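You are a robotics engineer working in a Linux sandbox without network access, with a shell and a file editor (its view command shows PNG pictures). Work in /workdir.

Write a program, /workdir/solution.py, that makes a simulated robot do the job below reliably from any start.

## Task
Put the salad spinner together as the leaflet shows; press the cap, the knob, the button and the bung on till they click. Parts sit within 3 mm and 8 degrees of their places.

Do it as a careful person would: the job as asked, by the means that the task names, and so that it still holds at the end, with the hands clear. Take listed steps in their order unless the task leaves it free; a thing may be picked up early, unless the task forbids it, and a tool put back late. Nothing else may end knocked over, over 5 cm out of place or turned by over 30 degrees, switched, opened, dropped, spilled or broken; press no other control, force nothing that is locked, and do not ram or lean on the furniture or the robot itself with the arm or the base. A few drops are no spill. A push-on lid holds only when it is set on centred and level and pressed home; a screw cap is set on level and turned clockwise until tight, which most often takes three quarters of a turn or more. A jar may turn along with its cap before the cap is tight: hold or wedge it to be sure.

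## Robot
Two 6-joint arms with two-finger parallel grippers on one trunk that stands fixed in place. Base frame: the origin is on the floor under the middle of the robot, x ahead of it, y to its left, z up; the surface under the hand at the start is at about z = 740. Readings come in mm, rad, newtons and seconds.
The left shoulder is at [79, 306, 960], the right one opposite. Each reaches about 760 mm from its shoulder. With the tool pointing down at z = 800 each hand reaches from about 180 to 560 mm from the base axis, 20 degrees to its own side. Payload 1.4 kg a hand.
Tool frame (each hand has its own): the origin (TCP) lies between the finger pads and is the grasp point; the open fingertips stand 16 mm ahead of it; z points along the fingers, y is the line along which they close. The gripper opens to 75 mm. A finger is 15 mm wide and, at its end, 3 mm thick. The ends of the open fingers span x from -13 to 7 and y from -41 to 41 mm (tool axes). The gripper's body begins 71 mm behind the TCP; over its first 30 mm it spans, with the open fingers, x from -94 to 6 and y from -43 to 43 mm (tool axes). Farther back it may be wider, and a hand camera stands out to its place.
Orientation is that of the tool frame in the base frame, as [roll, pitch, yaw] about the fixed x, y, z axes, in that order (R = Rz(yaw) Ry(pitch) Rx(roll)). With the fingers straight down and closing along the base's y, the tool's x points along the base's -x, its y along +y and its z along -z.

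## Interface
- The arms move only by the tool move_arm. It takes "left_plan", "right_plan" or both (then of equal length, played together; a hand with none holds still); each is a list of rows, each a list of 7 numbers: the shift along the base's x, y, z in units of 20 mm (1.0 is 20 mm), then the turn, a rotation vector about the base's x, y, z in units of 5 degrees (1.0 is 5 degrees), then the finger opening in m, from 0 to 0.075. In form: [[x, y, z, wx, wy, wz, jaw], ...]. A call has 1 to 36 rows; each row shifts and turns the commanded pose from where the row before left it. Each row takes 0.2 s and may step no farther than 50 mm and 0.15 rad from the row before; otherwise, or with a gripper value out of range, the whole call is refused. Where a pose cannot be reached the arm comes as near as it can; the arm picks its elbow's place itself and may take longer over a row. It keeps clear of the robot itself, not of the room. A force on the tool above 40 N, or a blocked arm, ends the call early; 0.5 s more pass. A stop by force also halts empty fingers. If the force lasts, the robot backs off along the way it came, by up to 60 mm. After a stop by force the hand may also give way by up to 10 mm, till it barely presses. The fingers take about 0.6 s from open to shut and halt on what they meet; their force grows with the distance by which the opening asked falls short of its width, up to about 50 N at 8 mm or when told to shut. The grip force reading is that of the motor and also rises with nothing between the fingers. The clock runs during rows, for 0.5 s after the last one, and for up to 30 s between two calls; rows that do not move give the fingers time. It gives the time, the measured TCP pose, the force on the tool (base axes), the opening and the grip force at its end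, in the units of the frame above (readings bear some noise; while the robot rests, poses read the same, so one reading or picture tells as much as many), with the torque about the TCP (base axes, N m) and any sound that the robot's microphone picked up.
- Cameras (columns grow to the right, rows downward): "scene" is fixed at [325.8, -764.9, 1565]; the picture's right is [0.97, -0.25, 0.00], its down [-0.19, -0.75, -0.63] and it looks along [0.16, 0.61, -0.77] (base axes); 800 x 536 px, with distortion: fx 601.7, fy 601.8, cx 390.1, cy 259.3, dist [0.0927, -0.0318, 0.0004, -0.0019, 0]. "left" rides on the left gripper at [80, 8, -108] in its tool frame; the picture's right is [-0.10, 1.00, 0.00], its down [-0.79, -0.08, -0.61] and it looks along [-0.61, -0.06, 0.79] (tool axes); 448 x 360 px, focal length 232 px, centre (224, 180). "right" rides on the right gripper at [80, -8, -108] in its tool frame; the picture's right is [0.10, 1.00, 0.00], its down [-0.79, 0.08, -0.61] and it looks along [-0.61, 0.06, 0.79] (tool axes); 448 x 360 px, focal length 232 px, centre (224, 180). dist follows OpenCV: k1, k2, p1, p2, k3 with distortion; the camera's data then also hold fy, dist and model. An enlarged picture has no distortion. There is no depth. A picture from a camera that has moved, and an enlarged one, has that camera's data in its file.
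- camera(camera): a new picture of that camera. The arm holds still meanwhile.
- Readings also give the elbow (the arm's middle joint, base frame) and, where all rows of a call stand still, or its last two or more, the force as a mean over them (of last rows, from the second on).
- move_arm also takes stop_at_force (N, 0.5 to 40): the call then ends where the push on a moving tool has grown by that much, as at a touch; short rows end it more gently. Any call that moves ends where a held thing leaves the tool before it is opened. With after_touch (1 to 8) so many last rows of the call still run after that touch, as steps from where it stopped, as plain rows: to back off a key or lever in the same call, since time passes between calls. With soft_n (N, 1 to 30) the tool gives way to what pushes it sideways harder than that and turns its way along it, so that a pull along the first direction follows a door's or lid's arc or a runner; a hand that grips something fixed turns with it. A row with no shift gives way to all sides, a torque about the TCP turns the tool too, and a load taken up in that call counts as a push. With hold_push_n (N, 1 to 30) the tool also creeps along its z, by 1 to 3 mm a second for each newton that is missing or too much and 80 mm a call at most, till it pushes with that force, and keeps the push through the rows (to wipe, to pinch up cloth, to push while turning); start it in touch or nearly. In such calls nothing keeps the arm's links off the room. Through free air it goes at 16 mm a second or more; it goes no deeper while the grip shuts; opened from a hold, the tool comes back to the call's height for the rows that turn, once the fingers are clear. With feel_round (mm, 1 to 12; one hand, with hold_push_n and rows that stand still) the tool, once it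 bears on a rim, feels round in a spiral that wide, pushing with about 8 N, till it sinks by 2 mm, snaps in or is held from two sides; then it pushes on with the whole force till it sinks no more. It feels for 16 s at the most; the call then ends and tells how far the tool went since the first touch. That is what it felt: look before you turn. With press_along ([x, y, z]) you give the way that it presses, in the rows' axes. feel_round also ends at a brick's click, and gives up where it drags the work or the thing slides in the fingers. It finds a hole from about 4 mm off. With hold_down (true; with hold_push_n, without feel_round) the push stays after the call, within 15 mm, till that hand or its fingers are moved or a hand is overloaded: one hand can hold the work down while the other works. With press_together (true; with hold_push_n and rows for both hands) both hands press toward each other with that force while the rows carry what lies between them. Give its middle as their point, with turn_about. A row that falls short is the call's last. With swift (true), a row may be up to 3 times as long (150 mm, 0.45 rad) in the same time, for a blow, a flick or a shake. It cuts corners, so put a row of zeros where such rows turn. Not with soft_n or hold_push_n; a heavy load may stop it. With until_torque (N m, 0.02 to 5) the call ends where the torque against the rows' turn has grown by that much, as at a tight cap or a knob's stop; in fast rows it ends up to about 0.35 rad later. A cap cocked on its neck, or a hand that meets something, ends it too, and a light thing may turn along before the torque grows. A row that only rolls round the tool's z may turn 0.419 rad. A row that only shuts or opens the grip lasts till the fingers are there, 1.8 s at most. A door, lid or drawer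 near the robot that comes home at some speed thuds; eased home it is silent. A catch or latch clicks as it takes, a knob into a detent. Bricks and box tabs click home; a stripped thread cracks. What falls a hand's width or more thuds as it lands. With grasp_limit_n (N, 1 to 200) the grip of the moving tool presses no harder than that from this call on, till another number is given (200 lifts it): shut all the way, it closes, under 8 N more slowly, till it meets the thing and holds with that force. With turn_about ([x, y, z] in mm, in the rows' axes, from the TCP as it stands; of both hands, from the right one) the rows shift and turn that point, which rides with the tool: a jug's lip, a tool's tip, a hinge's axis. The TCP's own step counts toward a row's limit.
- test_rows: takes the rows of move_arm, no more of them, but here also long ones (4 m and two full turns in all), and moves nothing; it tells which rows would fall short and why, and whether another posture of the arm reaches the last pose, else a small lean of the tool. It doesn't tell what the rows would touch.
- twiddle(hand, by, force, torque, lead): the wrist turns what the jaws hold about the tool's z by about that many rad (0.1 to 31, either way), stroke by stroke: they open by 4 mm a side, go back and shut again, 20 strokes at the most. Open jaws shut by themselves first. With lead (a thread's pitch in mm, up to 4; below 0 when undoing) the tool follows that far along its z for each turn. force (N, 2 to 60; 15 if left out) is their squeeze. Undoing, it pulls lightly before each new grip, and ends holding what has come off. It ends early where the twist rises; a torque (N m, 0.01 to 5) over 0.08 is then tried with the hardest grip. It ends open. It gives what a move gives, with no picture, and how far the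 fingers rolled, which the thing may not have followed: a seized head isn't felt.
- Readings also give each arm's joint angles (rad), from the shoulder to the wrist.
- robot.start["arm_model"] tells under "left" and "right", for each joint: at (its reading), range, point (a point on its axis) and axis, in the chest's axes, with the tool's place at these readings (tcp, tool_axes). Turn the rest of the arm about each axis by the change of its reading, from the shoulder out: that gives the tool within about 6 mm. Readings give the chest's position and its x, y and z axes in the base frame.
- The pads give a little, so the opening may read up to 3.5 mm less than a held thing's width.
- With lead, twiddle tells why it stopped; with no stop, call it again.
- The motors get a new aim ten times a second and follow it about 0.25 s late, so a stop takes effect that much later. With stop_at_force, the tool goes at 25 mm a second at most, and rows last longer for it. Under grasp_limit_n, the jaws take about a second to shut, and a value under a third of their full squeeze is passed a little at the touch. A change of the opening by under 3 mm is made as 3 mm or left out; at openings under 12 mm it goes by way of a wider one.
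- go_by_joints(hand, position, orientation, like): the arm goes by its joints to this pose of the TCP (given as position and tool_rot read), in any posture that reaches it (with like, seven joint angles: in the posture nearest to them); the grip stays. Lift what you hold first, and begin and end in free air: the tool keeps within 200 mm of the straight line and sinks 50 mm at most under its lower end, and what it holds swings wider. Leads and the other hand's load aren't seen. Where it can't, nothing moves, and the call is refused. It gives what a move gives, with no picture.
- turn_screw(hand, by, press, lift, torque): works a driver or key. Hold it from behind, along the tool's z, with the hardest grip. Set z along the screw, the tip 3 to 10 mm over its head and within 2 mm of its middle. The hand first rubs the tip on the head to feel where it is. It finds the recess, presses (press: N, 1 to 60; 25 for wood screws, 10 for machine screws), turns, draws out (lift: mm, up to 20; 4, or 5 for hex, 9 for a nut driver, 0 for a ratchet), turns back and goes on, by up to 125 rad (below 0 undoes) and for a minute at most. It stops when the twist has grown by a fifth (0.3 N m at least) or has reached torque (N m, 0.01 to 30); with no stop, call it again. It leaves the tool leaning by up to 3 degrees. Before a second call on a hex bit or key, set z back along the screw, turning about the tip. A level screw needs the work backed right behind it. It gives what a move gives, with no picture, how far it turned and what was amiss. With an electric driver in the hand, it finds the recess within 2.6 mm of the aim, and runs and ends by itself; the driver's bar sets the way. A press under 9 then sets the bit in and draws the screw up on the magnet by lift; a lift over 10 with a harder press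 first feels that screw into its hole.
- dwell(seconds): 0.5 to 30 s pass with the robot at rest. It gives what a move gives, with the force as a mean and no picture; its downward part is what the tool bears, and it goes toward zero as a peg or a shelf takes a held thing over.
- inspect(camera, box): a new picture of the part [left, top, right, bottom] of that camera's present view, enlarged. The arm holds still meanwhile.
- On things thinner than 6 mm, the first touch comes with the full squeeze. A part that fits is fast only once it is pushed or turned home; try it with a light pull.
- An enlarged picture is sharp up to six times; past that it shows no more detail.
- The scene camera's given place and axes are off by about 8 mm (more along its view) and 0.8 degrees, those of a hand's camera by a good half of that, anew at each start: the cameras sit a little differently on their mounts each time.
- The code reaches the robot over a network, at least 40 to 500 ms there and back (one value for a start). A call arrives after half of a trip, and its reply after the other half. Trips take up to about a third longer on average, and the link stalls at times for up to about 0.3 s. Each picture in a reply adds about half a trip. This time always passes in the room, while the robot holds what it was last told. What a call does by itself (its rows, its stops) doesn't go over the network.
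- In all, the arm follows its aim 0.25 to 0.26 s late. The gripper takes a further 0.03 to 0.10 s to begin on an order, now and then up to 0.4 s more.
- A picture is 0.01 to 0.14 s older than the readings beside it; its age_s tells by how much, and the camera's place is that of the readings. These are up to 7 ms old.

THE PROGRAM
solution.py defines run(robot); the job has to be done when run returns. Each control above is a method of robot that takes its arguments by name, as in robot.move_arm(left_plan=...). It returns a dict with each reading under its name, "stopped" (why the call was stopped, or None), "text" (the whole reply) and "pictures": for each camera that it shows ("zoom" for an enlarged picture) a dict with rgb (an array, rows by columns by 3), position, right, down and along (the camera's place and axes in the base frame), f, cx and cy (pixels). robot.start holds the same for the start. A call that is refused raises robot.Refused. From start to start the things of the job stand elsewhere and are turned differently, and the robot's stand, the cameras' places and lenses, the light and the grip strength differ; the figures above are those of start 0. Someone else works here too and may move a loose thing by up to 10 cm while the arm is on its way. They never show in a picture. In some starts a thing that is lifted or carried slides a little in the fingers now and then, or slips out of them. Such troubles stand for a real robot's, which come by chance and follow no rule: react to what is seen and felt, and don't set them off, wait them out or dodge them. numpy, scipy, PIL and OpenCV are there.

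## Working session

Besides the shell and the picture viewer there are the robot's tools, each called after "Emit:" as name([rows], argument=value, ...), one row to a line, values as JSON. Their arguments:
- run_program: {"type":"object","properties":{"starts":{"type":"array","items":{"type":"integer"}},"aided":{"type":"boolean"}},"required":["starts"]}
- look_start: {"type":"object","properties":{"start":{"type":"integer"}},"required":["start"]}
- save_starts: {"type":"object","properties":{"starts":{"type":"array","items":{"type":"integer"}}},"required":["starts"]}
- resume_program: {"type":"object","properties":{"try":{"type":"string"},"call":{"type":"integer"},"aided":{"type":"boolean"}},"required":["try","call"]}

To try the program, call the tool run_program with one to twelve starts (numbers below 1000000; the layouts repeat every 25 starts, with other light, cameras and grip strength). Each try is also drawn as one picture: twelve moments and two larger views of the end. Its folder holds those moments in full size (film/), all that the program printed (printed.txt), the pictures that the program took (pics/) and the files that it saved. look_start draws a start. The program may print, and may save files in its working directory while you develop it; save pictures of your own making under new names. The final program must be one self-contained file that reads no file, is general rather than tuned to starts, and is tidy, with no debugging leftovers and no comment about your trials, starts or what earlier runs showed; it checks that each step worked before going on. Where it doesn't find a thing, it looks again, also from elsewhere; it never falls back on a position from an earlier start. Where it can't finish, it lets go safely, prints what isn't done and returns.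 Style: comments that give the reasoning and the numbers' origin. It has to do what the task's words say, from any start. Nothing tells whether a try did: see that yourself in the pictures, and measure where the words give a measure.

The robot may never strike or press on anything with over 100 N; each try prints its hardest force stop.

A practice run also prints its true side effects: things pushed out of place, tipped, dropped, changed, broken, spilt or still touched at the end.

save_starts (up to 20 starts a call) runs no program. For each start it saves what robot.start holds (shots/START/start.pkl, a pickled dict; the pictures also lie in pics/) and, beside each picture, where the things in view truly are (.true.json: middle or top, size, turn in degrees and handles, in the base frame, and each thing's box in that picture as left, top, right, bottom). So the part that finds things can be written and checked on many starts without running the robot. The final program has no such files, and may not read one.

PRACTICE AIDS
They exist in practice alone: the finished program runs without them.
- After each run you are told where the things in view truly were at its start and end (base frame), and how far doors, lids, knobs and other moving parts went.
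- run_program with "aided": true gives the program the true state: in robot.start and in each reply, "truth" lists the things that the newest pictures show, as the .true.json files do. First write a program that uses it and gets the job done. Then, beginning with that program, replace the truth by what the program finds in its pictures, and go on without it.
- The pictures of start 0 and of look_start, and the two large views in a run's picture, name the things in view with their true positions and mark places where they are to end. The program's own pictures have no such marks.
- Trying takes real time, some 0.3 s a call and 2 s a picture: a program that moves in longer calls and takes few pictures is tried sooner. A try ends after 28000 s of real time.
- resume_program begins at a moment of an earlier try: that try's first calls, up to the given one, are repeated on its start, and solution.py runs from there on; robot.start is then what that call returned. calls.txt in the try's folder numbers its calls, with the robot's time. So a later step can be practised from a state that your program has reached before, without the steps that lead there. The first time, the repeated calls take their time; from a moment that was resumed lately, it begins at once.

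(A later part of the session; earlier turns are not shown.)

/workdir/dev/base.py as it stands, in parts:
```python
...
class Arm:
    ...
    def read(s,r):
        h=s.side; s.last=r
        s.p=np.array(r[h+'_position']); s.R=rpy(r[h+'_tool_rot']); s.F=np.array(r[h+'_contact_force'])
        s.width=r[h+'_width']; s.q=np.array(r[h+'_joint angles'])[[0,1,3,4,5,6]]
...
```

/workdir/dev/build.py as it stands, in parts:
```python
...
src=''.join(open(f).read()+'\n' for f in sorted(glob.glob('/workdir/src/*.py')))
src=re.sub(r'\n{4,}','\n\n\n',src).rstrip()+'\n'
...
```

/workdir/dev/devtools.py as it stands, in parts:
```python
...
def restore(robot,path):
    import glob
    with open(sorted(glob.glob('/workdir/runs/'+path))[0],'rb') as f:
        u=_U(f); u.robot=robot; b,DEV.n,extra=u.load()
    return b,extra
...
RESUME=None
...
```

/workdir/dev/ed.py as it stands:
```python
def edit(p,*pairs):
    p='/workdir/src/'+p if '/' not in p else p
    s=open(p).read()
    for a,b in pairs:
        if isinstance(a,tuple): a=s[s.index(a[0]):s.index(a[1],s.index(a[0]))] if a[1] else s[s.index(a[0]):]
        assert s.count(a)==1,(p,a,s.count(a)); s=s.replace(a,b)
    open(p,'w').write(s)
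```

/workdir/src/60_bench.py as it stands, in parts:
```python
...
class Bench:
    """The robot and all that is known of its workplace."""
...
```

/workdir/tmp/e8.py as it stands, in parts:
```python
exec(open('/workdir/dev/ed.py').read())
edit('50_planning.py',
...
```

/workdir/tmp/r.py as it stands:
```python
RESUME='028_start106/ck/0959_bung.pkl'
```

```bash
cd /workdir && cat src/90_job.py src/80_handling.py
```

```text
# ======================================================================================
# The job
# ======================================================================================


def resting_places(bench, carry, part):
    """Poses in which a held part may be set down: where it stood, or else at some free spot."""
    source, grip = carry.source.pose, carry.grip
    if tilt_of(source) < 5 * DEG and source[2, 3] < BOARD_Z + 10:
        yield source
    for rest in rests_for(part, bench.obstacles([part])):
        costs = rest.cost(carry.arm, grip)[0]
        if np.isfinite(costs.min()):
            yield rest.pose @ grip.holds[costs.argmin()] @ inverse(carry.take)
    yield source


def free_hands(bench, carry):
    """After a mishap: sets down what a hand still holds, and lifts the hands clear."""
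    for arm in bench.arms:
        for goal in resting_places(bench, carry, arm.load) if arm.load else ():
            with contextlib.suppress(Trouble):
                put_by(bench, arm, goal)
            if not arm.load:
                break
        if arm.load:
            raise Trouble(f"the {arm.load.name} cannot be set down")
        if bench.obstacles().gaps(arm.pose, hand_pieces(round(arm.width))).min() < 8:
            if arm.jaw == 0 and arm.width > 0.8:
                bench.set_jaw(arm, arm.width + 2 * LEAST_GAP)
            with contextlib.suppress(Trouble):
                bench.lift(arm, 30)


def make_room(bench):
    """The spinner would bar the way to parts that lie close behind the bowl. Where that is so,
    the bowl is first set nearer, on the table between the boards."""
    bowl, boards = bench.part("bowl"), bench.obstacles().boards
    spinner = np.r_[bowl.shape.cloud, SHAPES["lid"].cloud + UP * bowl.shape.height]
    small = np.array([part.middle for part in bench.parts if part.known and not part.shape.large]).reshape(-1, 3)

    def hindrance(at):
        return awkwardness(small, 25, Obstacles([spinner + at], boards)).sum()

    spots = free_spots(bowl, bench.obstacles([bowl]))
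    # Nearer than 370 mm, the hands would lack room between the spinner and the trunk.
    spots = spots[(spots[:, 2] == TABLE_Z) & (spots[:, 0] > 370) & (spots[:, 3] > 14), :3]
    here = bowl.pose[:3, 3]
    best = min(spots, key=lambda at: hindrance(at) + norm(at - here) / 100, default=here)
    DEV.note("hindrance", here, hindrance(here), best, hindrance(best))  # dev
    return pose(best) if hindrance(best) < hindrance(here) - 2 else None  # a small gain is not worth the move


def move_bowl(bench):
    bowl = bench.part("bowl")
    for _ in range(4):
        carry = None
        try:
            if not search(bench, [bowl]):
                raise Trouble("the bowl is not to be seen")
            if (goal := make_room(bench)) is None:
                return
            obstacles = bench.obstacles([bowl])
            carry = Carry(bench.arms, "bowl", Station(bowl.pose, obstacles, 14), Station(goal, obstacles))
            if not carry:
                return
            take(bench, bowl, carry)
            put_by(bench, carry.arm, goal @ carry.leave @ inverse(carry.take))
            if bowl.known:
                return
        except Trouble as trouble:
            print(f"Moving the bowl: {trouble}.")
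            DEV.note("TROUBLE", trouble)  # dev
            free_hands(bench, carry)


def plan_for(bench, seat, failed):
    """The next carry on the part's way to its seat, and the station at that seat."""
    part = seat.part
    aside, height, _ = seat.misfit()
    # A part that hangs on its guide has to be drawn straight off it.
    obstacles, on_guide = bench.obstacles([part]), aside < 8 and height > -5
    source = Station(part.pose, obstacles, max(25, seat.rise - height + 3) if on_guide else 25, failed=failed)
    target = Station(seat.pose, obstacles, seat.rise, seat.drops)
    carry = plan_carry(bench.arms, part, source, target)
    if part.kind in REVERSIBLE and tilt_of(part.pose) > 45 * DEG:  # either end may go down
        other = plan_carry(bench.arms, part, Station(part.pose @ part.shape.flip, obstacles, failed=failed), target)
        if other.total < carry.total:
            carry, part.local = other, part.local @ part.shape.flip
    return carry, target


def mount(bench, seat):
    """Gets one part onto its seat. A go that only shoves it or puts it by for a better grip is no failure."""
    part, failures, failed, examined = seat.part, 0, [], False
    for _ in range(16):
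        carry = None
        try:
            if not search(bench, [part]):
                failures += 2
                raise Trouble(f"the {part.name} is nowhere to be seen")
            if not (examined or part.shape.large) and (failures or tilt_of(part.pose) > 3 * DEG):
                examine(bench, part)
            examined = True
            carry, target = plan_for(bench, seat, failed)
            if not carry:
                if part.shape.large:
                    raise Trouble(f"no grip takes the {part.name} to its place")
                shove(bench, part)
                examined = False
                continue
            DEV.planned(part, carry, target)  # dev
            take(bench, part, carry)
            if carry.target is not target:
                put_by(bench, carry.arm, carry.target.pose @ carry.leave @ inverse(carry.take))
                continue
            Fitting(bench, seat, carry).run()
            return
        except (Trouble, bench.robot.Refused, np.linalg.LinAlgError) as trouble:
            print(f"Fitting the {part.name}: {trouble}.")
            DEV.note("TROUBLE", trouble)  # dev
            free_hands(bench, carry)
            failures, failed, examined = failures + 1, failed + [carry] * bool(carry), False
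            if failures > 6:
                break
    raise Trouble(f"the {part.name} could not be fitted")


def assemble(bench, seats):
    """Fits the parts in order, and last looks at all that shows from outside."""
    lid = next(seat for seat in seats if seat.part.kind == "lid")
    for seat in seats:
        if seats.index(seat) < FIRST - 1: seat.done = True; continue  # dev
        checkpoint(bench, seat.part.kind, seats.index(seat) + 1)  # dev
        mount(bench, seat)
        DEV.truth(bench, seat.part)  # dev
        if lid.done:
            with contextlib.suppress(Trouble):  # there is another chance after the next part
                level_lid(bench, lid)
    checkpoint(bench, "end", 99)  # dev
    outer = [seat for seat in seats if seat.clicks or seat.part.kind == "wheel"]
    seen = review(bench, [seat.part for seat in outer])
    for seat in outer:
        DEV.note("END", seat.part.kind, seat.part in seen, np.array(seat.misfit()) / (1, 1, DEG))  # dev
        seat.done = seat.part in seen and seat.taken
    DEV.note("END lid tilt", tilt_of(lid.part.pose) / DEG, np.array(lid.misfit()) / (1, 1, DEG))  # dev
    lid.done = False
    level_lid(bench, lid)
    lid.done = True


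def withdraw(bench):
    """Leaves the hands empty and clear of the work."""
    for arm in bench.arms:
        if arm.load:  # it has found no resting place, so it is at least let go from low down
            with contextlib.suppress(Trouble):
                bench.glide(arm, raised(arm.pose, BOARD_Z - arm.load.middle[2]), 5, tries=1)
            arm.load = None
            bench.set_jaw(arm, 75)
    for arm in bench.arms:
        with contextlib.suppress(Trouble):
            bench.park(arm)


def run(robot):
    bench = Bench(robot)
    global FIRST  # dev
    if RESUME: bench, FIRST = restore(robot, RESUME)  # dev
    seats = leaflet(bench)
    try:
        survey(bench)
        DEV.truth(bench)  # dev
        move_bowl(bench)
        assemble(bench, seats)
    except (Trouble, robot.Refused) as trouble:
        print(f"Giving up: {trouble}.")
    withdraw(bench)
    missing = [seat.part.name for seat in seats if not seat.done]
    print("Not seen to be in place: " + ", ".join(missing) + "." if missing else "The salad spinner is put together.")
    DEV.flush()  # dev

# ======================================================================================
# Taking parts and fitting them
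# ======================================================================================


LID_ASKEW = 1.5 * DEG  # a level lid is measured within half of this


class Seat:
    """Where a part goes: at `offset` on the pin, shaft or socket of `guide`.

    It first meets that guide `entry` mm above its seat and is clear of all at `rise`. It may
    be let go at any of `drops` above the seat, and slides down the rest of the way. If it has
    to be threaded onto something else on its way down, `upper` is its seat on that."""

    def __init__(self, part, guide, offset, entry, rise=None, drops=(0,), clicks=False, upper=None):
        self.part, self.guide, self.offset, self.upper = part, guide, pose(offset), upper
        self.entry, self.rise, self.drops, self.clicks = entry, rise or entry + 12, drops, clicks
        self.pressed = self.done = False

    @property
    def pose(self):
        return self.guide.pose @ self.offset

    def misfit(self):
        """How far the part is aside of the seat's axis and above the seat, and its slant."""
        M = inverse(self.pose) @ self.part.pose
        return norm(M[:2, 3]), M[2, 3], tilt_of(M)

    @property
    def taken(self):
        """Whether the part sits here, well within the 3 mm and 8 degrees that the task allows."""
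        aside, height, slant = self.misfit()
        return self.part.parent is self.guide and aside < 2.4 and abs(height) < 2 and slant < 5 * DEG

    def doubt(self):
        """The standard deviation of the part's place across the axis."""
        belief = self.part.belief
        J = belief.between(self.guide, self.part)[1]
        return np.sqrt(np.linalg.eigvalsh((J @ belief.cov @ J.T)[:2, :2]).max())


def leaflet(bench):
    """The seats in the leaflet's order. The heights are those at which the parts come to rest."""
    bowl, basket, plate, lid, sun, wheel, collar, knob, cap, plunger, button, bung = map(bench.part, (
        "bowl", "basket", "plate", "lid", "sun", "wheel", "collar", "knob", "cap", "plunger", "button", "bung"))
    planets = [part for part in bench.parts if part.kind == "planet"]
    return [
        Seat(basket, bowl, (0, 0, 12), 18, 103, (0, 4, 8)),
        Seat(plate, basket, (0, 0, 73), 5, 30),
        Seat(lid, bowl, (0, 0, 92.5), 7.5, 70, upper=Seat(lid, plate, (0, 0, 7.5), 58.5)),
        Seat(sun, plate, (0, 0, 18.5), 55.5, drops=(2, 15, 30)),
        *[Seat(planet, lid, (*at, 11), 16, drops=(1, 4, 8)) for planet, at in zip(planets, PLANET_PINS)],
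        Seat(wheel, plate, (0, 0, 18.5), 55.5, drops=(1, 4)),
        Seat(collar, plate, (0, 0, 55.5), 18.5, drops=(2, 6)),
        Seat(cap, plate, (0, 0, 65), 9, clicks=True),
        Seat(knob, wheel, (CRANK_X, 0, 25), 16, clicks=True),
        Seat(plunger, lid, (BRAKE_X, 0, 11), 14, drops=(2, 5)),
        Seat(button, lid, (BRAKE_X, 0, 17), 8, clicks=True),
        Seat(bung, lid, (BUNG_X, 0, 13), 6, clicks=True),
    ]


def take(bench, part, carry):
    """Picks the part up with the carry's grip, looking again as the hand comes nearer."""
    arm, grip = carry.arm, carry.grip
    bench.park(bench.other(arm))
    # Opened only a little, fingertips that come too deep land on a gear or flange, not beside it.
    goal, gaps, obstacles = part.pose @ carry.take, (LEAST_GAP, 6.5, 9), bench.obstacles()
    arm.jaw = grip.width + 2 * min(gaps[:2] if part.kind in ("planet", "bung") else gaps, key=lambda gap: (
        obstacles.crowding(goal, grip.width + 2 * gap, (0, 15)) - 0.2 * gap))
    over = max(put(part.pose, part.shape.cloud)[:, 2].max() + 30 - goal[2, 3], 25)
    over = min(np.linspace(over, 25, 4), key=lambda height: obstacles.crowding(goal, arm.jaw, [height]) - 0.05 * height)
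    bench.travel(arm, arm.truly(lifted(arm, goal, over)))
    bench.take_bearings(bench.shoot(arm.camera), [part])
    if not bench.look_at([arm.camera, bench.scene], [part], part.middle, part.shape.size + 14):
        part.lose()
        raise Trouble(f"the {part.name} is not where it was")
    goal = part.pose @ carry.take
    room = bench.obstacles([part]).gaps(goal, hand_pieces(round(arm.jaw))) - LEAST_ROOM
    if not np.isfinite(strain(arm, goal)) or room.min() < -2:
        raise Trouble(f"the {part.name} lies otherwise than it seemed, and needs another grip")
    free = bench.glide(arm, raised(goal, 11))
    if free and not bench.look_at([arm.camera], [part], part.middle, part.shape.size + 8):
        part.lose()
        raise Trouble(f"the {part.name} is not between the fingers")
    goal = part.pose @ carry.take
    if not (free and bench.glide(arm, raised(goal, 4), 6) and bench.glide(arm, goal, 4, within=1.0, tries=8)):
        bench.lift(arm, over)
        part.loosen()
        raise Trouble(f"the hand has met something on its way to the {part.name}")
    DEV.note("at grasp, off", step_to(part.pose @ carry.take, arm.pose) / spread(1, 1))  # dev
    # The fingers centre the part between them; along them it stays where it was seen.
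    held = inverse(carry.take)
    centre = put(inverse(arm.pose) @ part.pose @ carry.take, PAD) - PAD
    held[[0, 2], 3] += centre[[0, 2]]
    bench.set_jaw(arm, 0)
    if abs(arm.width - grip.width + 1) > 3 or arm.width < 0.8:  # the pads give by a mm or so
        bench.set_jaw(arm, max(grip.width, arm.width) + 2 * LEAST_GAP)
        bench.lift(arm, over)
        part.loosen()
        raise Trouble(f"the fingers did not get the {part.name}")
    part.reset(held, spread((1.2, 0.4, 1.2), (1.5, 3, 1.5)), arm)
    arm.load = part
    bench.lift(arm, carry.source.rise - 3, 8)
    check_load(bench, arm)
    DEV.note("in hand", step_to(part.local, inverse(carry.take)) / spread(1, 1))  # dev
    if (put(part.local @ carry.take, PAD) - PAD)[2] > 5:
        raise Trouble(f"the {part.name} has slid to the fingertips")


def check_load(bench, arm):
    """Measures how the part sits in the fingers; on the way it may have slid."""
    part = arm.load
    part.loosen(0.7)
    view = bench.shoot(arm.camera, part.middle, part.shape.size + 14)
    if not bench.measure(view, part):
        part.loosen(2.5)
        if not bench.measure(view, part) + len(bench.look_at([bench.scene], [part], part.middle, part.shape.size + 25)):
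            raise Trouble(f"the {part.name} is not to be seen in the fingers")


def put_by(bench, arm, goal):
    """Sets the held part down on the table or a board, in this pose."""
    part = arm.load
    with contextlib.suppress(Trouble):
        bench.park(bench.other(arm))
    bench.travel(arm, arm.truly(lifted(arm, goal @ inverse(part.local), 22)))
    bench.take_bearings(bench.shoot(arm.camera), [part])
    with contextlib.suppress(Trouble):  # it has to be set down in any case
        check_load(bench, arm)
    tool = goal @ inverse(part.local)
    # If the part has slid up, the fingertips would reach the table before it does.
< truncated lines 316-336 >
...  bench.lift(arm, 35)
    bench.set_jaw(arm, 60)


def shove(bench, part):
    """Shoves a small part that no grip gets at to a handier place."""
    arm, start, shift = plan_shove(bench.arms, part, bench.obstacles([part]))
    bench.park(bench.other(arm))
    arm.jaw, before = 0, part.middle
    bench.travel(arm, arm.truly(lifted(arm, start, 30)))
    bench.take_bearings(bench.shoot(arm.camera))
    if not bench.look_at([arm.camera, bench.scene], [part], part.middle, part.shape.size + 14):
        part.lose()
        raise Trouble(f"the {part.name} is not where it was")
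    start = pose(part.middle - before) @ start
    part.local = pose(0.7 * shift) @ part.local
    part.lose()
    sweep(bench, arm, start, shift)


def level_lid(bench, seat):
    """A knock may leave the lid's skirt riding on the bowl's rim, which tilts it by 3 degrees.
    Pushed from its low side, it drops back."""
    lid = seat.part
    for _ in range(4):
        if tilt_of(lid.pose) > LID_ASKEW:
            review(bench)
        if tilt_of(lid.pose) < LID_ASKEW:
            return
        print("The lid is askew.")
        low, obstacles = unit(lid.pose[:3, 2] * (1, 1, 0)), bench.obstacles()
        options = []
        for arm in bench.arms:
            tools = pushing_tools(arm, lid.pose[:3, 3] + (lid.shape.radius + 14) * low)
            costs = strain(arm, tools)
            options += [(costs[i] + obstacles.crowding(tools[i], 0, (0, 15, 30)), arm, tools[i])
                        for i in np.argsort(costs)[:200]]
        cost, arm, start = min(options, key=lambda option: option[0])
        if not np.isfinite(cost):
            break
        touch = next(far for far in range(30) if obstacles.gaps(pose(-far * low) @ start, hand_pieces(0)).min() < 1)
        bench.park(bench.other(arm))
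        arm.jaw = 0
        bench.travel(arm, arm.truly(lifted(arm, start, 30)))
        bench.take_bearings(bench.shoot(arm.camera))
        sweep(bench, arm, start, -low * (touch + seat.misfit()[0] + 4))
        lid.reset(seat.offset @ about(2, yaw_of(lid.local)), spread(2, (1.5, 1.5, 3)), seat.guide)
        seat.guide.loosen(2)
        review(bench)
    if tilt_of(lid.pose) > LID_ASKEW:
        raise Trouble("the lid does not sit level on the bowl")


def centre_shaft(bench):
    """Once the lid is on, the plate's shaft stands in the middle of its hole, with 0.7 mm of play."""
    plate = bench.part("plate")
    plate.doubt(spread((1.5, 1.5, 0), 0))
    M, J = bench.belief.between(bench.part("lid"), plate)
    J = (lever(M[:3, :3] @ (17 * UP)) @ J)[:2]
    bench.belief.learn(J, np.eye(2) / 0.35 ** 2, -put(M, 17 * UP)[:2] / 0.35 ** 2)


class Fitting:
    """One go at setting the held part on its seat."""

    def __init__(self, bench, seat, carry):
        self.bench, self.seat, self.carry, self.arm, self.part = bench, seat, carry, carry.arm, seat.part
        self.cameras, self.clicks = [self.arm.camera, bench.scene], bench.clicks

    @property
    def height(self):
        return self.seat.misfit()[1]

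    @property
    def clicked(self):
        return self.bench.clicks > self.clicks

    def tool(self, height):
        """The tool's pose with the part at this height, turned about its axis as was planned."""
        return raised(self.seat.pose @ self.carry.leave @ inverse(self.carry.take) @ inverse(self.part.local), height)

    def look(self):
        """Measures the part and its guide from all cameras at hand; gives what was seen."""
        seat, lid = self.seat, self.bench.part("lid")
        things = list(dict.fromkeys(([lid] if lid.parent else []) + [seat.guide, self.part]))
        mouth = (self.part.middle + put(seat.pose, UP * seat.entry)) / 2 if self.arm.load else self.part.middle
        seen = self.bench.look_at(self.cameras, things, mouth, self.part.shape.size + 18)
        DEV.at("seen", seat)  # dev
        return seen

    def call_helper(self):
        """Brings the other hand's camera round, to look across this one's line of sight. From
        30 degrees above, both rims and walls show."""
        helper, part = self.bench.other(self.arm), self.part
        sight, points = unit(part.middle - self.arm.camera.pose[:3, 3]), part.shape.cloud[::7] * 1.05
        points = put(part.pose, np.r_[points, points[points[:, 2] < 5] - 4 * UP])  # its foot matters most
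        if helper.camera not in self.cameras and self.bench.bring_camera(helper, points, 30 * DEG, part, [sight]):
            self.cameras.append(helper.camera)

    def steer(self, height, pace=4):
        """Moves the part towards this height on its seat's axis. Gives the step asked of the
        tool, less what it went: the joints' springs hold that much more than before."""
        part, T, before = self.part.pose, self.seat.pose, self.arm.read
        turn = np.cross(part[:3, 2], T[:3, 2])
        if norm(turn) < 1.0 * DEG:  # the wrist's friction would swallow so small a turn
            turn[:] = 0
        step = lever(self.arm.pose[:3, 3] - part[:3, 3]) @ np.r_[put(T, UP * height) - part[:3, 3], turn]
        self.bench.nudge(self.arm, step, pace)
        DEV.at(f"steer {height:.1f}", self.seat)  # dev
        return step - step_to(self.arm.read, before)

    def push(self, goal, force, stride):
        """Goes down the axis in strides until the part is at the goal height, clicks or pushes
        back with this force. Gives the stored step, whose reverse takes the push off."""
        stored = np.zeros(6)
        for _ in range(30):
            # The springs take about a mm for each newton, which tells a push even where friction hides it.
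            if self.height < goal or self.arm.force[2] > force or stored[2] < -force - 5 or self.clicked:
                break
            stored += self.steer(max(self.height - stride, goal - 0.7))
        return stored

    def slide_in(self):
        """Lowers the part just past the mouth of its guide. Should it land on the rim, it bears
        with only 3 N or so, and can still be slid to the middle. Gives the stored step."""
        stored, idle = np.zeros(6), np.clip(self.arm.force[2], 0, 2.5)
        for _ in range(11):
            over = self.height - self.seat.entry
            if over < -1.5 or self.clicked:
                break
            push = max(self.arm.force[2] - idle, -stored[2] - 5)
            stored += self.steer(self.height - np.clip((3.5 - push) / 2, 1 if over > 2 and push < 6 else -1.5, 2))
        return stored

    def ease(self):
        """Takes the push off."""
        for _ in range(4):
            if self.arm.force[2] > 3.5:
                self.bench.nudge(self.arm, UP * np.clip(self.arm.force[2] / 2.5, 1.5, 6))

    def jostled(self):
        """Looks again after a touch, which may have moved the part in the fingers, or the work."""
        self.part.loosen(0.5)
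        self.seat.guide.loosen(0.4)
        self.look()

    def let_go_height(self):
        """The least height at which the hand is clear of the work, as the part now sits in it."""
        obstacles, width = self.bench.obstacles([self.part]), self.carry.grip.width
        for height in np.arange(self.seat.drops[0], self.seat.drops[-1] + 2.5):
            tool = self.tool(height)
            if np.isfinite(strain(self.arm, tool)) and all(
                    obstacles.gaps(tool, hand_pieces(round(opening))).min() > (0.5 if height < self.seat.drops[-1] else -0.5)
                    for opening in (width, width + 2 * LEAST_GAP - 1)):
                return max(height, self.carry.drop)
        raise Trouble(f"the {self.part.name} has to be gripped anew")

    def approach(self):
        """Brings the part over its seat, stopping above all else to see that nothing has moved."""
        bench, seat, arm, part = self.bench, self.seat, self.arm, self.part
        top = bench.obstacles([part]).points[:, 2].max()
        high = max(seat.rise, top + 10 - seat.pose[2, 3])
        bench.travel(arm, arm.truly(lifted(arm, self.tool(0), high)))
        if not check_work(bench, self.cameras):
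            self.call_helper()  # a large part hides the bowl from above
            if not check_work(bench, self.cameras[2:]):
                raise Trouble("the bowl is not to be seen")
        if seat.guide.kind == "plate":
            centre_shaft(bench)
        check_load(bench, arm)
        self.let_go_height()
        if norm(step_to(self.tool(high), arm.pose)[:2]) > 20:
            bench.travel(arm, arm.truly(lifted(arm, self.tool(0), high)))
        self.steer(self.height)
        self.look()

    def enter(self):
        """Feeds the part onto its guide."""
        seat, bench = self.seat, self.bench
        inside = max(seat.entry - 5, 1.5)
        for attempt in range(5):
            stored = self.push(seat.entry + 5, 7, 20 if self.part.shape.large else 12)
            if self.height > seat.entry + 7:  # it has met something on the way down
                bench.nudge(self.arm, UP * 4 - stored[:3])
                self.jostled()
                self.steer(self.height)
                continue
            self.look()
            if attempt or seat.doubt() > 0.4:
                self.call_helper()
                self.look()
            self.steer(seat.entry + 2.5)
            if len(self.look() & {self.part, seat.guide}) < 2 and seat.doubt() > 1.2:
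                raise Trouble(f"the {self.part.name} or its place is not to be seen")
            for _ in range(3):
                if seat.misfit()[0] > 0.8:
                    self.steer(seat.entry + 2)
            stored = self.slide_in()
            stored += self.push(inside, 7, 2)
            if (self.height > inside or seat.misfit()[0] > 1.5) and not self.clicked:
                self.jostled()
                if seat.clicks and seat.misfit()[0] < 0.7:  # a tight fit resists from the first
                    stored += self.push(inside, 14, 2)
                    if not self.clicked:
                        self.jostled()
                if self.height > seat.entry - 2 and attempt % 2 and not self.clicked:
                    self.ease()
                    bench.drive(self.arm, [self.arm.read], hold_push_n=5, feel_round=3, press_along=[0, 0, -1])
                    stored[:] = 0
                    self.jostled()
            if self.clicked or self.height < seat.entry - 2.5 and seat.misfit()[0] < 2:
                return
            DEV.note("ENTRY FAILED")  # dev
            bench.nudge(self.arm, UP * 4 - stored[:3])
        raise Trouble(f"the {self.part.name} does not go onto its place")

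    def lower(self):
        """Takes the part down its guide, to where it is to be let go."""
        goal = self.let_go_height() + 1
        for attempt in range(3):
            if attempt:  # it has caught on something
                DEV.note("CAUGHT")  # dev
                self.steer(min(self.height + 6, self.seat.entry + 2))
                self.steer(self.height)
            self.push(goal, 7, 7)
            if self.height < goal and self.arm.force[2] < 4.5:
                return
            self.ease()
            self.jostled()
            if self.height < goal + 1:
                return
        if self.height > self.seat.entry - 5:
            raise Trouble(f"the {self.part.name} does not go down to its place")

    def press_home(self):
        """The clicks come at about 10 N; 25 N leaves room under the 40 N at which the arm backs off."""
        for _ in range(2):
            self.push(-7, 25, 2.5)
            firm = self.arm.force[2] > 20
            self.ease()
            if not self.clicked:
                self.jostled()
            # A click that comes between two calls goes unheard; then the part's height has to tell.
            if self.clicked or firm and self.height < 0.8:
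                self.seat.pressed = True
                return

    def press_on_top(self):
        """Presses a part that stands on its place, but has not clicked, with the shut fingertips."""
        bench, arm, part = self.bench, self.arm, self.part
        bench.lift(arm, 15)
        bench.set_jaw(arm, 0)
        corners = put(arm.pose, hand_pieces(0)[0].corners)
        tip = corners[corners[:, 2] < corners[:, 2].min() + 2].mean(0)
        goal = pose(put(part.pose, UP * part.shape.height) - tip) @ arm.pose
        bench.glide(arm, raised(goal, 8))
        bench.glide(arm, raised(goal, 1), 4, within=1.0, tries=3)
        part.attach(arm)  # it goes down with the fingers
        try:
            self.press_home()
        finally:
            part.attach(self.seat.guide)
        bench.lift(arm, 25)
        bench.set_jaw(arm, 40)

    def check(self, drop):
        """Sees where the part has come to rest, having been let go so far above its seat."""
        seat, part = self.seat, self.part
        spin = about(2, yaw_of(inverse(seat.pose) @ part.pose))
        seat.guide.loosen(0.4)
        part.known = True
        # It sits on its seat, or has stuck on the way down, or hangs askew.
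        for height, aside, up, slant in (0, 0.4, 1.5, 0.7), (drop / 2, 1.5, 3 + drop / 3, 4), (drop, 3, 4, 15):
            part.reset(raised(seat.offset, height) @ spin, spread((aside, aside, up), (slant, slant, 3)), seat.guide)
            seen = part in self.look()
            if seen and seat.taken or seat.pressed:  # what has clicked is home, even if it is hidden
                part.reset(seat.offset @ about(2, yaw_of(part.local)), spread(0.35, (0.5, 0.5, 1)), seat.guide)
                return
            self.call_helper()
        if not seen:
            part.lose()
        raise Trouble(f"the {part.name} has not come to rest in its place")

    def run(self):
        bench, seat, arm, carry = self.bench, self.seat, self.arm, self.carry
        try:
            self.approach()
            for self.seat in filter(None, (seat.upper, seat)):
                self.enter()
            checkpoint(bench, "on_" + self.part.kind)  # dev
            if seat.clicks:
                self.press_home()
            else:
                self.lower()
        except Trouble:
            self.seat = seat
            if not self.clicked:  # a pull on a part that has clicked would lift the lid
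                if arm.load and self.height < seat.rise and seat.misfit()[0] < 15:
                    self.steer(seat.rise)
                if arm.load or seat.misfit()[0] > 6:
                    raise
        seat.pressed |= seat.clicks and self.clicked
        # It has been let go on its guide, or has slipped out right over it.
        drop, arm.load = max(self.height, 0), None
        self.part.attach(seat.guide)
        bench.set_jaw(arm, carry.grip.width + 2 * LEAST_GAP - 1)
        with contextlib.suppress(Trouble):
            bench.lift(arm, max(seat.rise - drop + 5, 15))
        if seat.clicks and not seat.pressed and self.part in self.look() and seat.misfit()[0] < 2.5:
            with contextlib.suppress(Trouble):
                self.press_on_top()
        self.check(drop)
        seat.done = seat.pressed or not seat.clicks
```

```bash
cd /workdir && cat dev/build.py && grep -n "FIRST\|RESUME\|def restore\|def checkpoint" dev/devtools.py && sed -n 128,160p src/80_handling.py
```

```text
"""python3 dev/build.py [extra.py]  -> solution.py (development build);  --final strips dev lines"""
import sys,glob,re
final='--final' in sys.argv; extra=[a for a in sys.argv[1:] if a.endswith('.py')]
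src=''.join(open(f).read()+'\n' for f in sorted(glob.glob('/workdir/src/*.py')))
src=re.sub(r'\n{4,}','\n\n\n',src).rstrip()+'\n'
if final: src=''.join(l for l in src.splitlines(True) if not l.rstrip().endswith('# dev'))
else: src+='\n\n'+open('/workdir/dev/devtools.py').read()+''.join('\n'+open(f).read() for f in extra)
out='/workdir/tmp/lib.py' if '--lib' in sys.argv else '/workdir/solution.py'
open(out,'w').write(src); compile(src,out,'exec'); print(out,src.count('\n'),'lines')
85:def checkpoint(b,tag,extra=None):
89:def restore(robot,path):
100:RESUME=None
125:FIRST=0
128:    if not RESUME: _survey(b)
130:    if not FIRST: checkpoint(b,'room',0); _move_bowl(b)
        bench.park(bench.other(arm))
    bench.travel(arm, arm.truly(lifted(arm, goal @ inverse(part.local), 22)))
    bench.take_bearings(bench.shoot(arm.camera), [part])
    with contextlib.suppress(Trouble):  # it has to be set down in any case
        check_load(bench, arm)
    tool = goal @ inverse(part.local)
    # If the part has slid up, the fingertips would reach the table before it does.
    tool = raised(tool, max(0, 1 - bench.obstacles(bench.parts).gaps(tool, hand_pieces(round(arm.width)))[1, :4].min()))
    if bench.glide(arm, raised(tool, 5), 6):
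        bench.glide(arm, raised(tool, -1), 3, within=1.5, tries=2)  # the joints give, so a mm too far is a soft touch
    arm.load = None
    part.attach(None)
    bench.set_jaw(arm, arm.width + 2 * LEAST_GAP + 1)
    part.doubt(spread(2, 3))
    bench.lift(arm, 30)
    if bench.look_at([arm.camera], [part], part.middle, part.shape.size + 15):
        settle(bench, part)
    else:
        part.lose()


def sweep(bench, arm, start, shift):
    """Lowers the shut fingers to the start and pushes sideways: slowly, so that nothing rolls
    off, and in three legs, so that they keep their height."""
    if bench.glide(arm, raised(start, 6)) and bench.glide(arm, start, 4, within=1.2, tries=4):
        all(bench.glide(arm, pose(share * shift) @ start, 5) for share in (1 / 3, 2 / 3, 1))
        bench.glide(arm, pose(3 * UP - 4 * unit(shift)) @ arm.pose, 5)
    bench.lift(arm, 35)
    bench.set_jaw(arm, 60)


def shove(bench, part):
    """Shoves a small part that no grip gets at to a handier place."""
```

```bash
cd /workdir && cat src/60_bench.py
```

```text
# ======================================================================================
# Moving and looking
# ======================================================================================


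def rows_through(arm, poses):
    return [[*map(float, step_to(b, a) / spread(20, 5)), arm.jaw / 1000] for a, b in itertools.pairwise(poses)]


def shortfall(reply):
    """By how many mm a row falls short at the worst; a turn counts as at the hand's length."""
    found = re.findall(r"short by ([\d.]+) mm and ([\d.]+) rad", reply["text"])
    return max([float(mm) + 100 * float(rad) for mm, rad in found], default=0.0)


class Bench:
    """The robot and all that is known of its workplace."""

    def __init__(self, robot):
        self.robot, self.belief = robot, Belief()
        self.arms = [Arm(self.belief, side, robot.start) for side in ARM_BASE]
        # The scene camera's stated place is off by about 8 mm and 0.8 degrees.
        self.scene = Camera(self.belief, "scene", robot.start["pictures"]["scene"], spread(10, 1))
        self.boards = [Thing(self.belief, "board") for _ in range(2)]
        self.parts = [Thing(self.belief, kind) for kind in SHAPES for _ in range(3 if kind == "planet" else 1)]
        self.clicks = self.upsets = 0  # how many have been heard, and how often a thing was not where it should be

    def part(self, kind):
        return next(part for part in self.parts if part.kind == kind)

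    def other(self, arm):
        return self.arms[1 - self.arms.index(arm)]

    def nearest_arms(self, point):
        return sorted(self.arms, key=lambda arm: norm(point - ARM_BASE[arm.side]))

    def ask(self, control, **arguments):
        reply = getattr(self.robot, control)(**arguments)
        DEV.asked(self, control, arguments, reply)  # dev
        self.clicks += bool(re.search("heard:.*(snap|click)", reply["text"]))
        for arm in self.arms:
            if arm.side + "_position" in reply:
                arm.take_reading(reply)
            elif arguments.get("camera") == arm.side:  # a picture's place tells how far the arm has crept
                picture, = reply["pictures"].values()
                arm.take_pose(stated_pose(picture) @ inverse(arm.camera.mount))
        return reply

    def obstacles(self, without=(), arms=()):
        clouds = [put(part.pose, part.shape.cloud) for part in self.parts if part.known and part not in without]
        return Obstacles(clouds + [body_points(arm) for arm in arms],
                         [inverse(board.pose) for board in self.boards if board.known])

    def ground(self, points):
        """The height at which something let go at each point would land: on the table, a board or a large part."""
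        heights = self.obstacles(self.parts).floor(points)
        for part in self.parts:
            if part.known and part.shape.large:
                top = part.pose[2, 3] + part.shape.top(points - part.pose[:3, 3])
                heights = np.maximum(heights, np.where(top < points[:, 2], top, 0))
        return heights

    def in_area(self, points):
        """Which points lie where the things are. The table's front edge runs just before the boards."""
        if not self.boards[0].known:
            return np.ones(points.shape[:-1], bool)
        corners = np.vstack([put(board.pose, np.array(BOARD.lines)[:, 0]) for board in self.boards])
        return np.all((points > corners.min(0) - (25, 150, np.inf)) & (points < corners.max(0) + (90, 150, np.inf)), -1)

    # ---------------------------------------------------------------------- moving

    def drive(self, arm, poses, pace=30, rest=0, **options):
        """Takes the tool from its present reading through these, by up to pace mm a row, and
        then stands still for rest rows. Gives the last reply."""
        poses = [arm.read, *arm.aims(poses)]
        steps = np.array([step_to(b, a) for a, b in itertools.pairwise(poses)])
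        marks = np.r_[0, np.cumsum(np.maximum(norm(steps[:, :3]) / pace, norm(steps[:, 3:]) / 0.13) + 1e-6)]
        count = int(np.ceil(marks[-1]))
        times = np.linspace(0, marks[-1], count + 1)[1:]
        if count > 3:  # the first and the last row go at a third of the pace
            times = np.interp(np.arange(1, count + 3), [0, 1, count + 1, count + 2],
                              [0, 1 / 3, marks[-1] - 1 / 3, marks[-1]])
        legs = np.minimum(np.searchsorted(marks, times), len(steps)) - 1
        poses = [arm.read] + [nudged(poses[i], steps[i] * (t - marks[i]) / (marks[i + 1] - marks[i]))
                              for i, t in zip(legs, times)]
        rows = rows_through(arm, poses + poses[-1:] * rest)
        for first in range(0, len(rows), 36):
            reply = self.ask("move_arm", **{arm.side + "_plan": rows[first:first + 36]}, **options)
            if arm.load and (arm.width < 0.8 or "left the tool" in reply["text"]):
                part, arm.load = arm.load, None
                part.lose()
                raise Trouble(f"the {part.name} slipped out of the fingers")
            if reply["stopped"] and not options or shortfall(reply) > 6:
                raise Trouble(f"the {arm.side} arm was stopped: {reply['stopped'] or 'out of reach'}")
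        return reply

    def nudge(self, arm, step, pace=4):
        """A short step; one row of rest lets the arm settle before it is read."""
        self.drive(arm, [nudged(arm.read, np.pad(step, (0, 6 - len(step))))], pace, rest=1)
        arm.review_lag()

    def travel(self, arm, goal, without=()):
        """Goes to a true tool pose, over whatever is in the way."""
        path = path_to(arm, goal, self.obstacles([arm.load, *without], [self.other(arm)]))
        poses = [tool_at(arm.side, q) for q in path]
        trial = rows_through(arm, [arm.read] + poses[::-(len(poses) // 12 + 1)][::-1])
        if shortfall(self.ask("test_rows", **{arm.side + "_plan": trial})) > 6:
            raise Trouble(f"the {arm.side} arm cannot go that way")
        self.drive(arm, poses, 28 if arm.load else 42, rest=1)

    def bring_camera(self, arm, points, dip, thing=None, besides=()):
        """Takes an empty hand to where its camera sees these points (of that thing) well.
        Gives the view from there, or None if it cannot get to any such place."""
        arm.jaw, obstacles = 75, self.obstacles()
        # The other hand needs room to go down with its part, and up again.
        obstacles.points = np.vstack([obstacles.points, *(body_points(self.other(arm)) + UP * z for z in (-45, 0, 45))])
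        for goal in viewpoints(arm, points, obstacles, self.cover(arm.camera, thing), dip, besides):
            with contextlib.suppress(Trouble):
                self.travel(arm, goal)
                view = self.shoot(arm.camera)
                self.take_bearings(view, [thing])
                return view
        return None

    def glide(self, arm, goal, pace=12, within=0.0, tries=1):
        """Goes straight to a true tool pose nearby. Each step ends a mm or two off at random, so
        it is repeated until the height is `within` so much, and the rest within a little more.
        It gives way to whatever it meets, and tells whether it has got to within 4 mm all the same."""
        for _ in range(tries):
            step = step_to(goal, arm.pose)
            if np.all(np.abs(step) < within * spread((1.5, 1.5, 1), 1.5)):
                break
            self.nudge(arm, step, pace)
            if arm.force[2] > 7 or norm(arm.force) > 11:  # in free air, friction shows as less
                short = norm(step_to(goal, arm.pose)[:3])
                self.nudge(arm, 0.4 * arm.force)
                DEV.note("MET SOMETHING", short)  # dev
                return short < 4
        return True

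    def lift(self, arm, height, pace=10):
        self.drive(arm, [tool_at(arm.side, lifted(arm, arm.pose, h)) for h in (height / 2, height)], pace)

    def set_jaw(self, arm, opening):
        arm.jaw = float(np.clip(opening, 0, 75))
        with contextlib.suppress(Trouble):  # the fingers move even where the arm strains to hold its pose
            self.drive(arm, [arm.read], rest=1)

    def park(self, arm, other_first=True):
        """Swings the arm out to its side, where it hides nothing and is in nobody's way."""
        way = np.sign(ARM_BASE[arm.side][1]) * 85 * DEG
        goal = pose(ARM_BASE[arm.side]) @ about(2, way) @ pose((260, 0, 45)) @ leaning(0, 10 * DEG)
        try:
            if norm(step_to(goal, arm.pose)[:3]) > 50:
                self.travel(arm, goal)
        except Trouble:
            if not other_first or self.other(arm).load:
                raise
            self.park(self.other(arm), False)
            self.park(arm, False)

    # ---------------------------------------------------------------------- looking

    def shoot(self, camera, point=None, radius=None):
        """A picture; given a point, an enlarged one that holds this many mm around it."""
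        if point is not None:
            x, y, z = put(inverse(camera.pose), point)
            k1, k2 = camera.distortion[:2]
            ray = np.array([x, y]) / max(z, 20)
            middle = camera.centre + camera.f * ray * (1 + k1 * ray @ ray + k2 * (ray @ ray) ** 2)
            # Enlarged pictures gain nothing past six times.
            share = max(2 * radius * camera.f / max(z, 20) * np.sqrt(1 + ray @ ray) / camera.extent[1], 1 / 6)
            if share < 0.85:
                half = camera.extent * share / 2
                middle = np.clip(middle, half, camera.extent - half)
                window = [int(round(v)) for v in (*(middle - half), *(middle + half))]
                return View(camera, self.ask("inspect", camera=camera.name, box=window)["pictures"]["zoom"])
        return View(camera, self.ask("camera", camera=camera.name)["pictures"][camera.name])

    def cover(self, camera, thing=None):
        """Gives hidden(eye, points): which points the hands and the other parts hide from an eye."""
        covers = [(part.pose, part.shape, {}) for part in self.parts if part.known and part is not thing]
        for arm in self.arms:
            own = camera is arm.camera
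            covers += [(arm.pose, piece, {"margin": 1 if own else 2})
                       for piece in hand_pieces(round(arm.width))[:5 if own else None]]
            if not own:
                covers += [(T, ARM_LINK, {"margin": 5}) for T in links_at(arm.side, arm.q)[1:3]]
        covers = [(inverse(T), put(T, shape.middle), shape, more) for T, shape, more in covers]

        def hidden(eye, points):
            hit, rays, far = np.zeros(len(points), bool), unit(points - eye), norm(points - eye)
            for back, middle, shape, more in covers:
                along = np.clip(rays @ (middle - eye), 0, far)
                near = ~hit & (norm(eye + rays * along[:, None] - middle) < shape.size + 5)
                if near.any():
                    hit[near] = shape.blocks(put(back, points[near]), put(back, eye), **more)
            return hit
        return hidden

    def fit(self, view, thing, thorough=False):
        M, J = self.belief.between(view.camera, thing)
        eye, hidden = view.camera.pose, self.cover(view.camera, thing)
        fit = Fit(view, thing.shape, M, J @ self.belief.cov @ J.T,
                  lambda points: hidden(eye[:3, 3], put(eye, points)), thorough=thorough)
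        fit.J = J
        return fit

    def measure(self, view, thing, firm=False):
        """Learns from where the thing is in this view; tells whether it was seen there."""
        fit, before = self.fit(view, thing), self.belief.cov.copy()
        # Perhaps it has been nudged, alone or with all else: that is believed if it explains the picture better.
        for alone in (True, False)[not thing.parent:]:
            if firm or fit.count < 20 or fit.match > 0.7 and fit.surprise < 10:
                break
            kept, self.belief.cov = self.belief.cov, before.copy()
            thing.loosen(alone=alone)
            if view.camera.parent and not alone:
                view.camera.parent.loosen()
            again = self.fit(view, thing, thorough=not alone)
            if again.good and again.match - fit.match > 0.07 - 0.004 * (fit.surprise - again.surprise):
                again.loose = f"LOOSE{'' if alone else 'ALL'}(m{fit.match:.2f} s{fit.surprise:.0f})"  # dev
                fit = again
                self.upsets += 1
            else:
                self.belief.cov = kept
        DEV.fitted(self, view, thing, fit)  # dev
        if fit.good:
            self.belief.learn(fit.J, fit.info, fit.pull)
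        return fit.good

    def look_at(self, cameras, things, point, radius):
        """Measures these things in an enlarged picture from each camera; gives those that were seen."""
        upsets, views = self.upsets, [self.shoot(camera, point, radius) for camera in cameras]
        pairs = list(itertools.product(views, things))
        seen = {thing for view, thing in pairs if self.measure(view, thing)}
        if self.upsets > upsets and len(pairs) > 1:  # what was learnt before the upset has been doubted with it
            seen |= {thing for view, thing in pairs if self.measure(view, thing, firm=True)}
        return seen

    def take_bearings(self, view, without=()):
        """Measures the large parts in a view, which fixes where its camera truly is."""
        large = [part for part in self.parts if part.known and part.shape.large and part not in without
                 and view.shows(put(inverse(view.camera.pose), part.middle), -40)]
        large.sort(key=lambda part: -unit(put(inverse(view.camera.pose), part.middle))[2])
        return sum(self.measure(view, part) for part in large)

    def check_fingers(self, arm):
        """Measures where the camera sits on the hand, by the open fingers in its picture.
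        Gives the number of pictures in which that worked."""
        good = 0
        for view in self.shoot(arm.camera), self.shoot(arm.camera, put(arm.pose, (-12, 0, 0)), 48):
            M, J = self.belief.between(arm.camera, arm)
            fit = Fit(view, finger_edges(arm.width), M, J @ self.belief.cov @ J.T, nothing_hidden, thorough=True)
            DEV.fitted(self, view, None, fit)  # dev
            if fit.good and fit.match > 0.66:  # more than one finger alone could give
                self.belief.learn(J, fit.info, fit.pull)
                good += 1
        return good
```

```bash
cd /workdir && python3 - <<'E'
exec(open('/workdir/dev/ed.py').read())
edit('90_job.py',('''    global FIRST  # dev
    if RESUME: bench, FIRST = restore(robot, RESUME)  # dev
''',''))
s=open('dev/build.py').read()
s=s.replace("else: src+=","else: src=src.replace('bench = Bench(robot)','bench = dev_bench(robot)'); src+=")
open('dev/build.py','w').write(s)
s=open('dev/devtools.py').read()
s+='''
def dev_bench(robot):
    global FIRST
    if not RESUME: return Bench(robot)
    b,FIRST=restore(robot,RESUME); return b
'''
open('dev/devtools.py','w').write(s)
E
python3 dev/build.py tmp/r.py; cat dev/devtools.py
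```

```text
/workdir/solution.py 2711 lines
"""development helpers, exec'd into the program's namespace"""
import time, pickle, os, sys, json
np.set_printoptions(precision=2, suppress=True, linewidth=170)
TRUE={'spinner bowl':'bowl','spinner basket':'basket','drive plate':'plate','spinner lid':'lid','small gear':'sun','planet gear':'planet','crank wheel':'wheel','spacer collar':'collar','brake plunger':'plunger','centre cap':'cap','crank knob':'knob','brake button':'button','bung':'bung','basket board':'board','gear board':'board'}
def overlay(view, items, scale=2, im=None):
    if im is None: im=cv2.resize(view.rgb,None,fx=scale,fy=scale,interpolation=cv2.INTER_CUBIC)[...,::-1].copy()
    for u,col in items:
        for p in (u+.5)*scale-.5: cv2.circle(im,(int(p[0]*16),int(p[1]*16)),15,col,-1,cv2.LINE_AA,4)
    return im
class Dev:
    def __init__(s): s.f=None; s.n=0; s.t=0; s.view=None; s.t0=time.time(); s.keep=True; s.quiet=False; s.last=None
    def note(s,*a):
        if s.quiet: return
        if s.f is None: s.f=open('log.txt','a',buffering=1)
        print(f'[{s.n} {s.t:.0f}s r{time.time()-s.t0:.0f}]',*a,file=s.f)
    def asked(s,b,control,args,r):
        s.flush(); s.n+=1; s.t=r.get('time',s.t); s.last=r; s.bench=b
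        if r.get('truth'): s.newest=r['truth']
        for p in r.get('pictures',{}).values(): s.pic=p
        if control=='test_rows' and 'every row' not in r['text']: s.note('test',r['text'][:200])
        if control=='move_arm':
            for side in('left','right'):
                if side+'_plan' in args:
                    o={k:v for k,v in args.items() if 'plan' not in k}; pl=np.array(args[side+'_plan']); d=pl[:,:3].sum(0)*20
                    extra=[l for l in r['text'].split('\n') if not l.startswith(('time','left_','right_','chest')) and l!=r['stopped'] and 'truth' not in l[:20] and 'pics/' not in l and 'joints allow' not in l]
                    s.note('move',side[0],len(pl),d,'->',np.array(r[side+'_position']),'F',np.array(r[side+'_contact_force']),'w',r[side+'_width'],r[side+'_finger_force'],*[f'{k}={v}' for k,v in o.items() if k!='press_along'],(r['stopped'] or '').split(';')[0],*extra)
    def fitted(s,b,view,thing,fit):
        if s.quiet: return
        if view is not s.view: s.flush(); s.view=view; s.items=[]; s.names=[]; s.vn=getattr(view,'n',s.n); s.recs=[]; s.vpic=getattr(view,'pic',None) or s.pic
        name=thing.name if thing else 'fingers'
        if fit.count:
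            u=fit.sample(fit.pose,5)[0]; s.items.append((u,(255,0,255) if fit.good else (0,0,255)))
            d=both(view.camera.pose[:3,:3])@step_to(fit.pose,fit.guess)
            s.note(f'  fit {view.camera.name} px{fit.px:.1f} {name} m{fit.match:.2f} n{fit.count} s{fit.surprise:.1f}',getattr(fit,'loose','ok') if fit.good else 'BAD','d',d[:3],d[3:]/DEG)
        else: s.note(f'  fit {view.camera.name} {name} not visible')
        s.names.append(f'{name} {fit.match:.2f}')
        s.recs.append(dict(kind=thing.kind if thing else None,guess=fit.guess,cov=fit.cov,pose=fit.pose,good=fit.good,match=fit.match,count=fit.count,
            held=bool(thing and isinstance(thing.parent,Arm)),cam=view.camera.pose,parts=[(p.kind,p.pose,p is thing) for p in b.parts if p.known],arms=[(a.side,a.pose,a.width,a.q) for a in b.arms]))
    def hyp(s,kind,T,fit,score,rank):
        if getattr(s,'verbose',0): print('    hyp',kind,T[:3,3],T[:3,2],f'm{fit.match:.2f} n{fit.count} sc{score:.2f} rank{rank:.2f} t{tilt_of(T)/DEG:.0f}')
    def sighted(s,b,view,kind,point,best):
        s.note('clue',view.camera.name,kind,point,'->',best.kind,round(best.score,2),round(best.rank,2),*([] if best.pose is None else [best.pose[:3,3],f'tilt {tilt_of(best.pose)/DEG:.0f}']))
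        s.sight=getattr(s,'sight',[])+[(view,kind,point,best)]; s.sight=s.sight[-40 if s.quiet else -1:]
        if not best.sure and not s.quiet:
            os.makedirs('v',exist_ok=True); cv2.imwrite(f'v/{s.n:04d}x.jpg',view.rgb[...,::-1],[1,85])
    def flush(s):
        if s.view is None: return
        im=overlay(s.view,s.items,2 if s.view.extent[0]<500 else 1.4); cv2.putText(im,f'{s.vn} '+', '.join(s.names),(4,18),0,.55,(0,255,255),1,cv2.LINE_AA)
        os.makedirs('v',exist_ok=True); cv2.imwrite(f'v/{s.vn:04d}{s.view.camera.name[0]}.jpg',im,[1,80])
        if s.keep:
            pic=dict(s.vpic); pic['rgb']=cv2.imencode('.jpg',pic['rgb'],[1,96,cv2.IMWRITE_JPEG_SAMPLING_FACTOR,0x111111])[1]
            pickle.dump((s.view.camera.name,pic,s.recs),open(f'v/{s.vn:04d}.pkl','wb'))
        s.view=None
    def snap(s,b,camera,point=None,radius=None,tag=''):
        v=b.shoot(camera,point,radius); os.makedirs('v',exist_ok=True); cv2.imwrite(f'v/{s.n:04d}{tag}.jpg',v.rgb[...,::-1],[1,90]); return v
def true_pose(t):
    c=np.array(t['centre'],float); k=TRUE[t['name']]
    if k=='board': return pose([c[0],c[1],748],rotation([0,0,(t['yaw']+90)*DEG]))
    return pose([c[0],c[1],t['foot_top_z'][0] if not t['tilt'] else c[2]-t['size'][2]/2],rotation([0,0,t.get('yaw',0)*DEG]))
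def seed_from_truth(b,truth):
    for t in truth:
        k=TRUE.get(t['name'])
        if not k: continue
        T=true_pose(t); same=[p for p in b.parts+b.boards if p.kind==k]
        if any(p.known and norm(p.pose[:2,3]-T[:2,3])<15 for p in same): continue
        free=[p for p in same if not p.known]
        if free:
            free[0].reset(T,spread((3,3,.15),(.1,.1,2)) if not t['tilt'] else spread(3,(20,20,1))); free[0].known=True
DEV=Dev()
_vi=View.__init__
def _view_init(v,camera,picture): _vi(v,camera,picture); v.n=DEV.n; v.pic=picture
View.__init__=_view_init
class _P(pickle.Pickler):
    def persistent_id(s,o):
        if o is s.robot: return 'robot'
        if o is BOARD: return 'BOARD'
        for k,v in SHAPES.items():
            if o is v: return 'shape:'+k
        if isinstance(o,type) and globals().get(o.__name__) is o and o.__module__==Bench.__module__: return 'class:'+o.__name__
class _U(pickle.Unpickler):
    def persistent_load(s,p):
        if p=='robot': return s.robot
        if p=='BOARD': return BOARD
        k,n=p.split(':'); return SHAPES[n] if k=='shape' else globals()[n]
def checkpoint(b,tag,extra=None):
    os.makedirs('ck',exist_ok=True)
    with open(f'ck/{DEV.n:04d}_{tag}.pkl','wb') as f:
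        p=_P(f); p.robot=b.robot; p.dump((b,DEV.n,extra))
def restore(robot,path):
    import glob
    with open(sorted(glob.glob('/workdir/runs/'+path))[0],'rb') as f:
        u=_U(f); u.robot=robot; b,DEV.n,extra=u.load()
    return b,extra
def truth_of(kind):
    return [(t['centre'],t.get('tilt'),t.get('foot_top_z')) for t in getattr(DEV,'newest',[]) if TRUE.get(t['name'])==kind]
def _at(tag,seat):
    M=inverse(seat.pose)@seat.part.pose
    DEV.note(' ',tag,'at',seat.pose[:3,:3]@M[:3,3],f'slant {tilt_of(M)/DEG:.1f} doubt {seat.doubt():.2f}')
DEV.at=_at
RESUME=None
def _planned(part,c,target):
    T=c.source.pose@c.take; U=c.target.pose@c.leave
    DEV.note('=====',part.name,'' if c.target is target else f'REST {c.target.pose[:3,3]} t{tilt_of(c.target.pose)/DEG:.0f}',c.arm.side,'from',part.middle.round(),f't{tilt_of(part.pose)/DEG:.0f} lean {180-tilt_of(T)/DEG:.0f}>{180-tilt_of(U)/DEG:.0f} w {c.grip.width} drop {c.drop} cost {c.cost:.1f}/{c.total:.1f}')
DEV.planned=_planned
_ask=Bench.ask; SPENT={}
def _timed(b,control,**k):
    t=time.time(); r=_ask(b,control,**k); e=SPENT.setdefault(control,[0,0]); e[0]+=1; e[1]+=time.time()-t; return r
Bench.ask=_timed
def _truth(b,part=None):
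    DEV.note('spent',{k:(n,round(t)) for k,(n,t) in SPENT.items()},'cpu',round(time.process_time()))
    if part is None: DEV.note('FOUND',*[f"{p.kind}{p.middle.round()}t{tilt_of(p.pose)/DEG:.0f}" if p.known else p.kind+' MISSING' for p in b.parts+b.boards])
    else: DEV.note('truth',truth_of(part.kind),truth_of('bowl'))
DEV.truth=_truth

def taking_cost(arms, part, obstacles, limit):
    """The least cost of picking the part up at all."""
    source = Station(part.pose, obstacles)
    for arm, grip in sorted(itertools.product(arms, grips_for(part.kind)), key=lambda option: option[1].cost):
        if grip.cost + source.bound(arm, grip).min() < limit and grip.free.any():
            limit = min(limit, grip.cost + source.cost(arm, grip)[0][grip.free].min())
    return limit



FIRST=0
_survey,_move_bowl=survey,move_bowl
def survey(b):
    if not RESUME: _survey(b)
def move_bowl(b):
    if not FIRST: checkpoint(b,'room',0); _move_bowl(b)

def dev_bench(robot):
    global FIRST
    if not RESUME: return Bench(robot)
    b,FIRST=restore(robot,RESUME); return b
```

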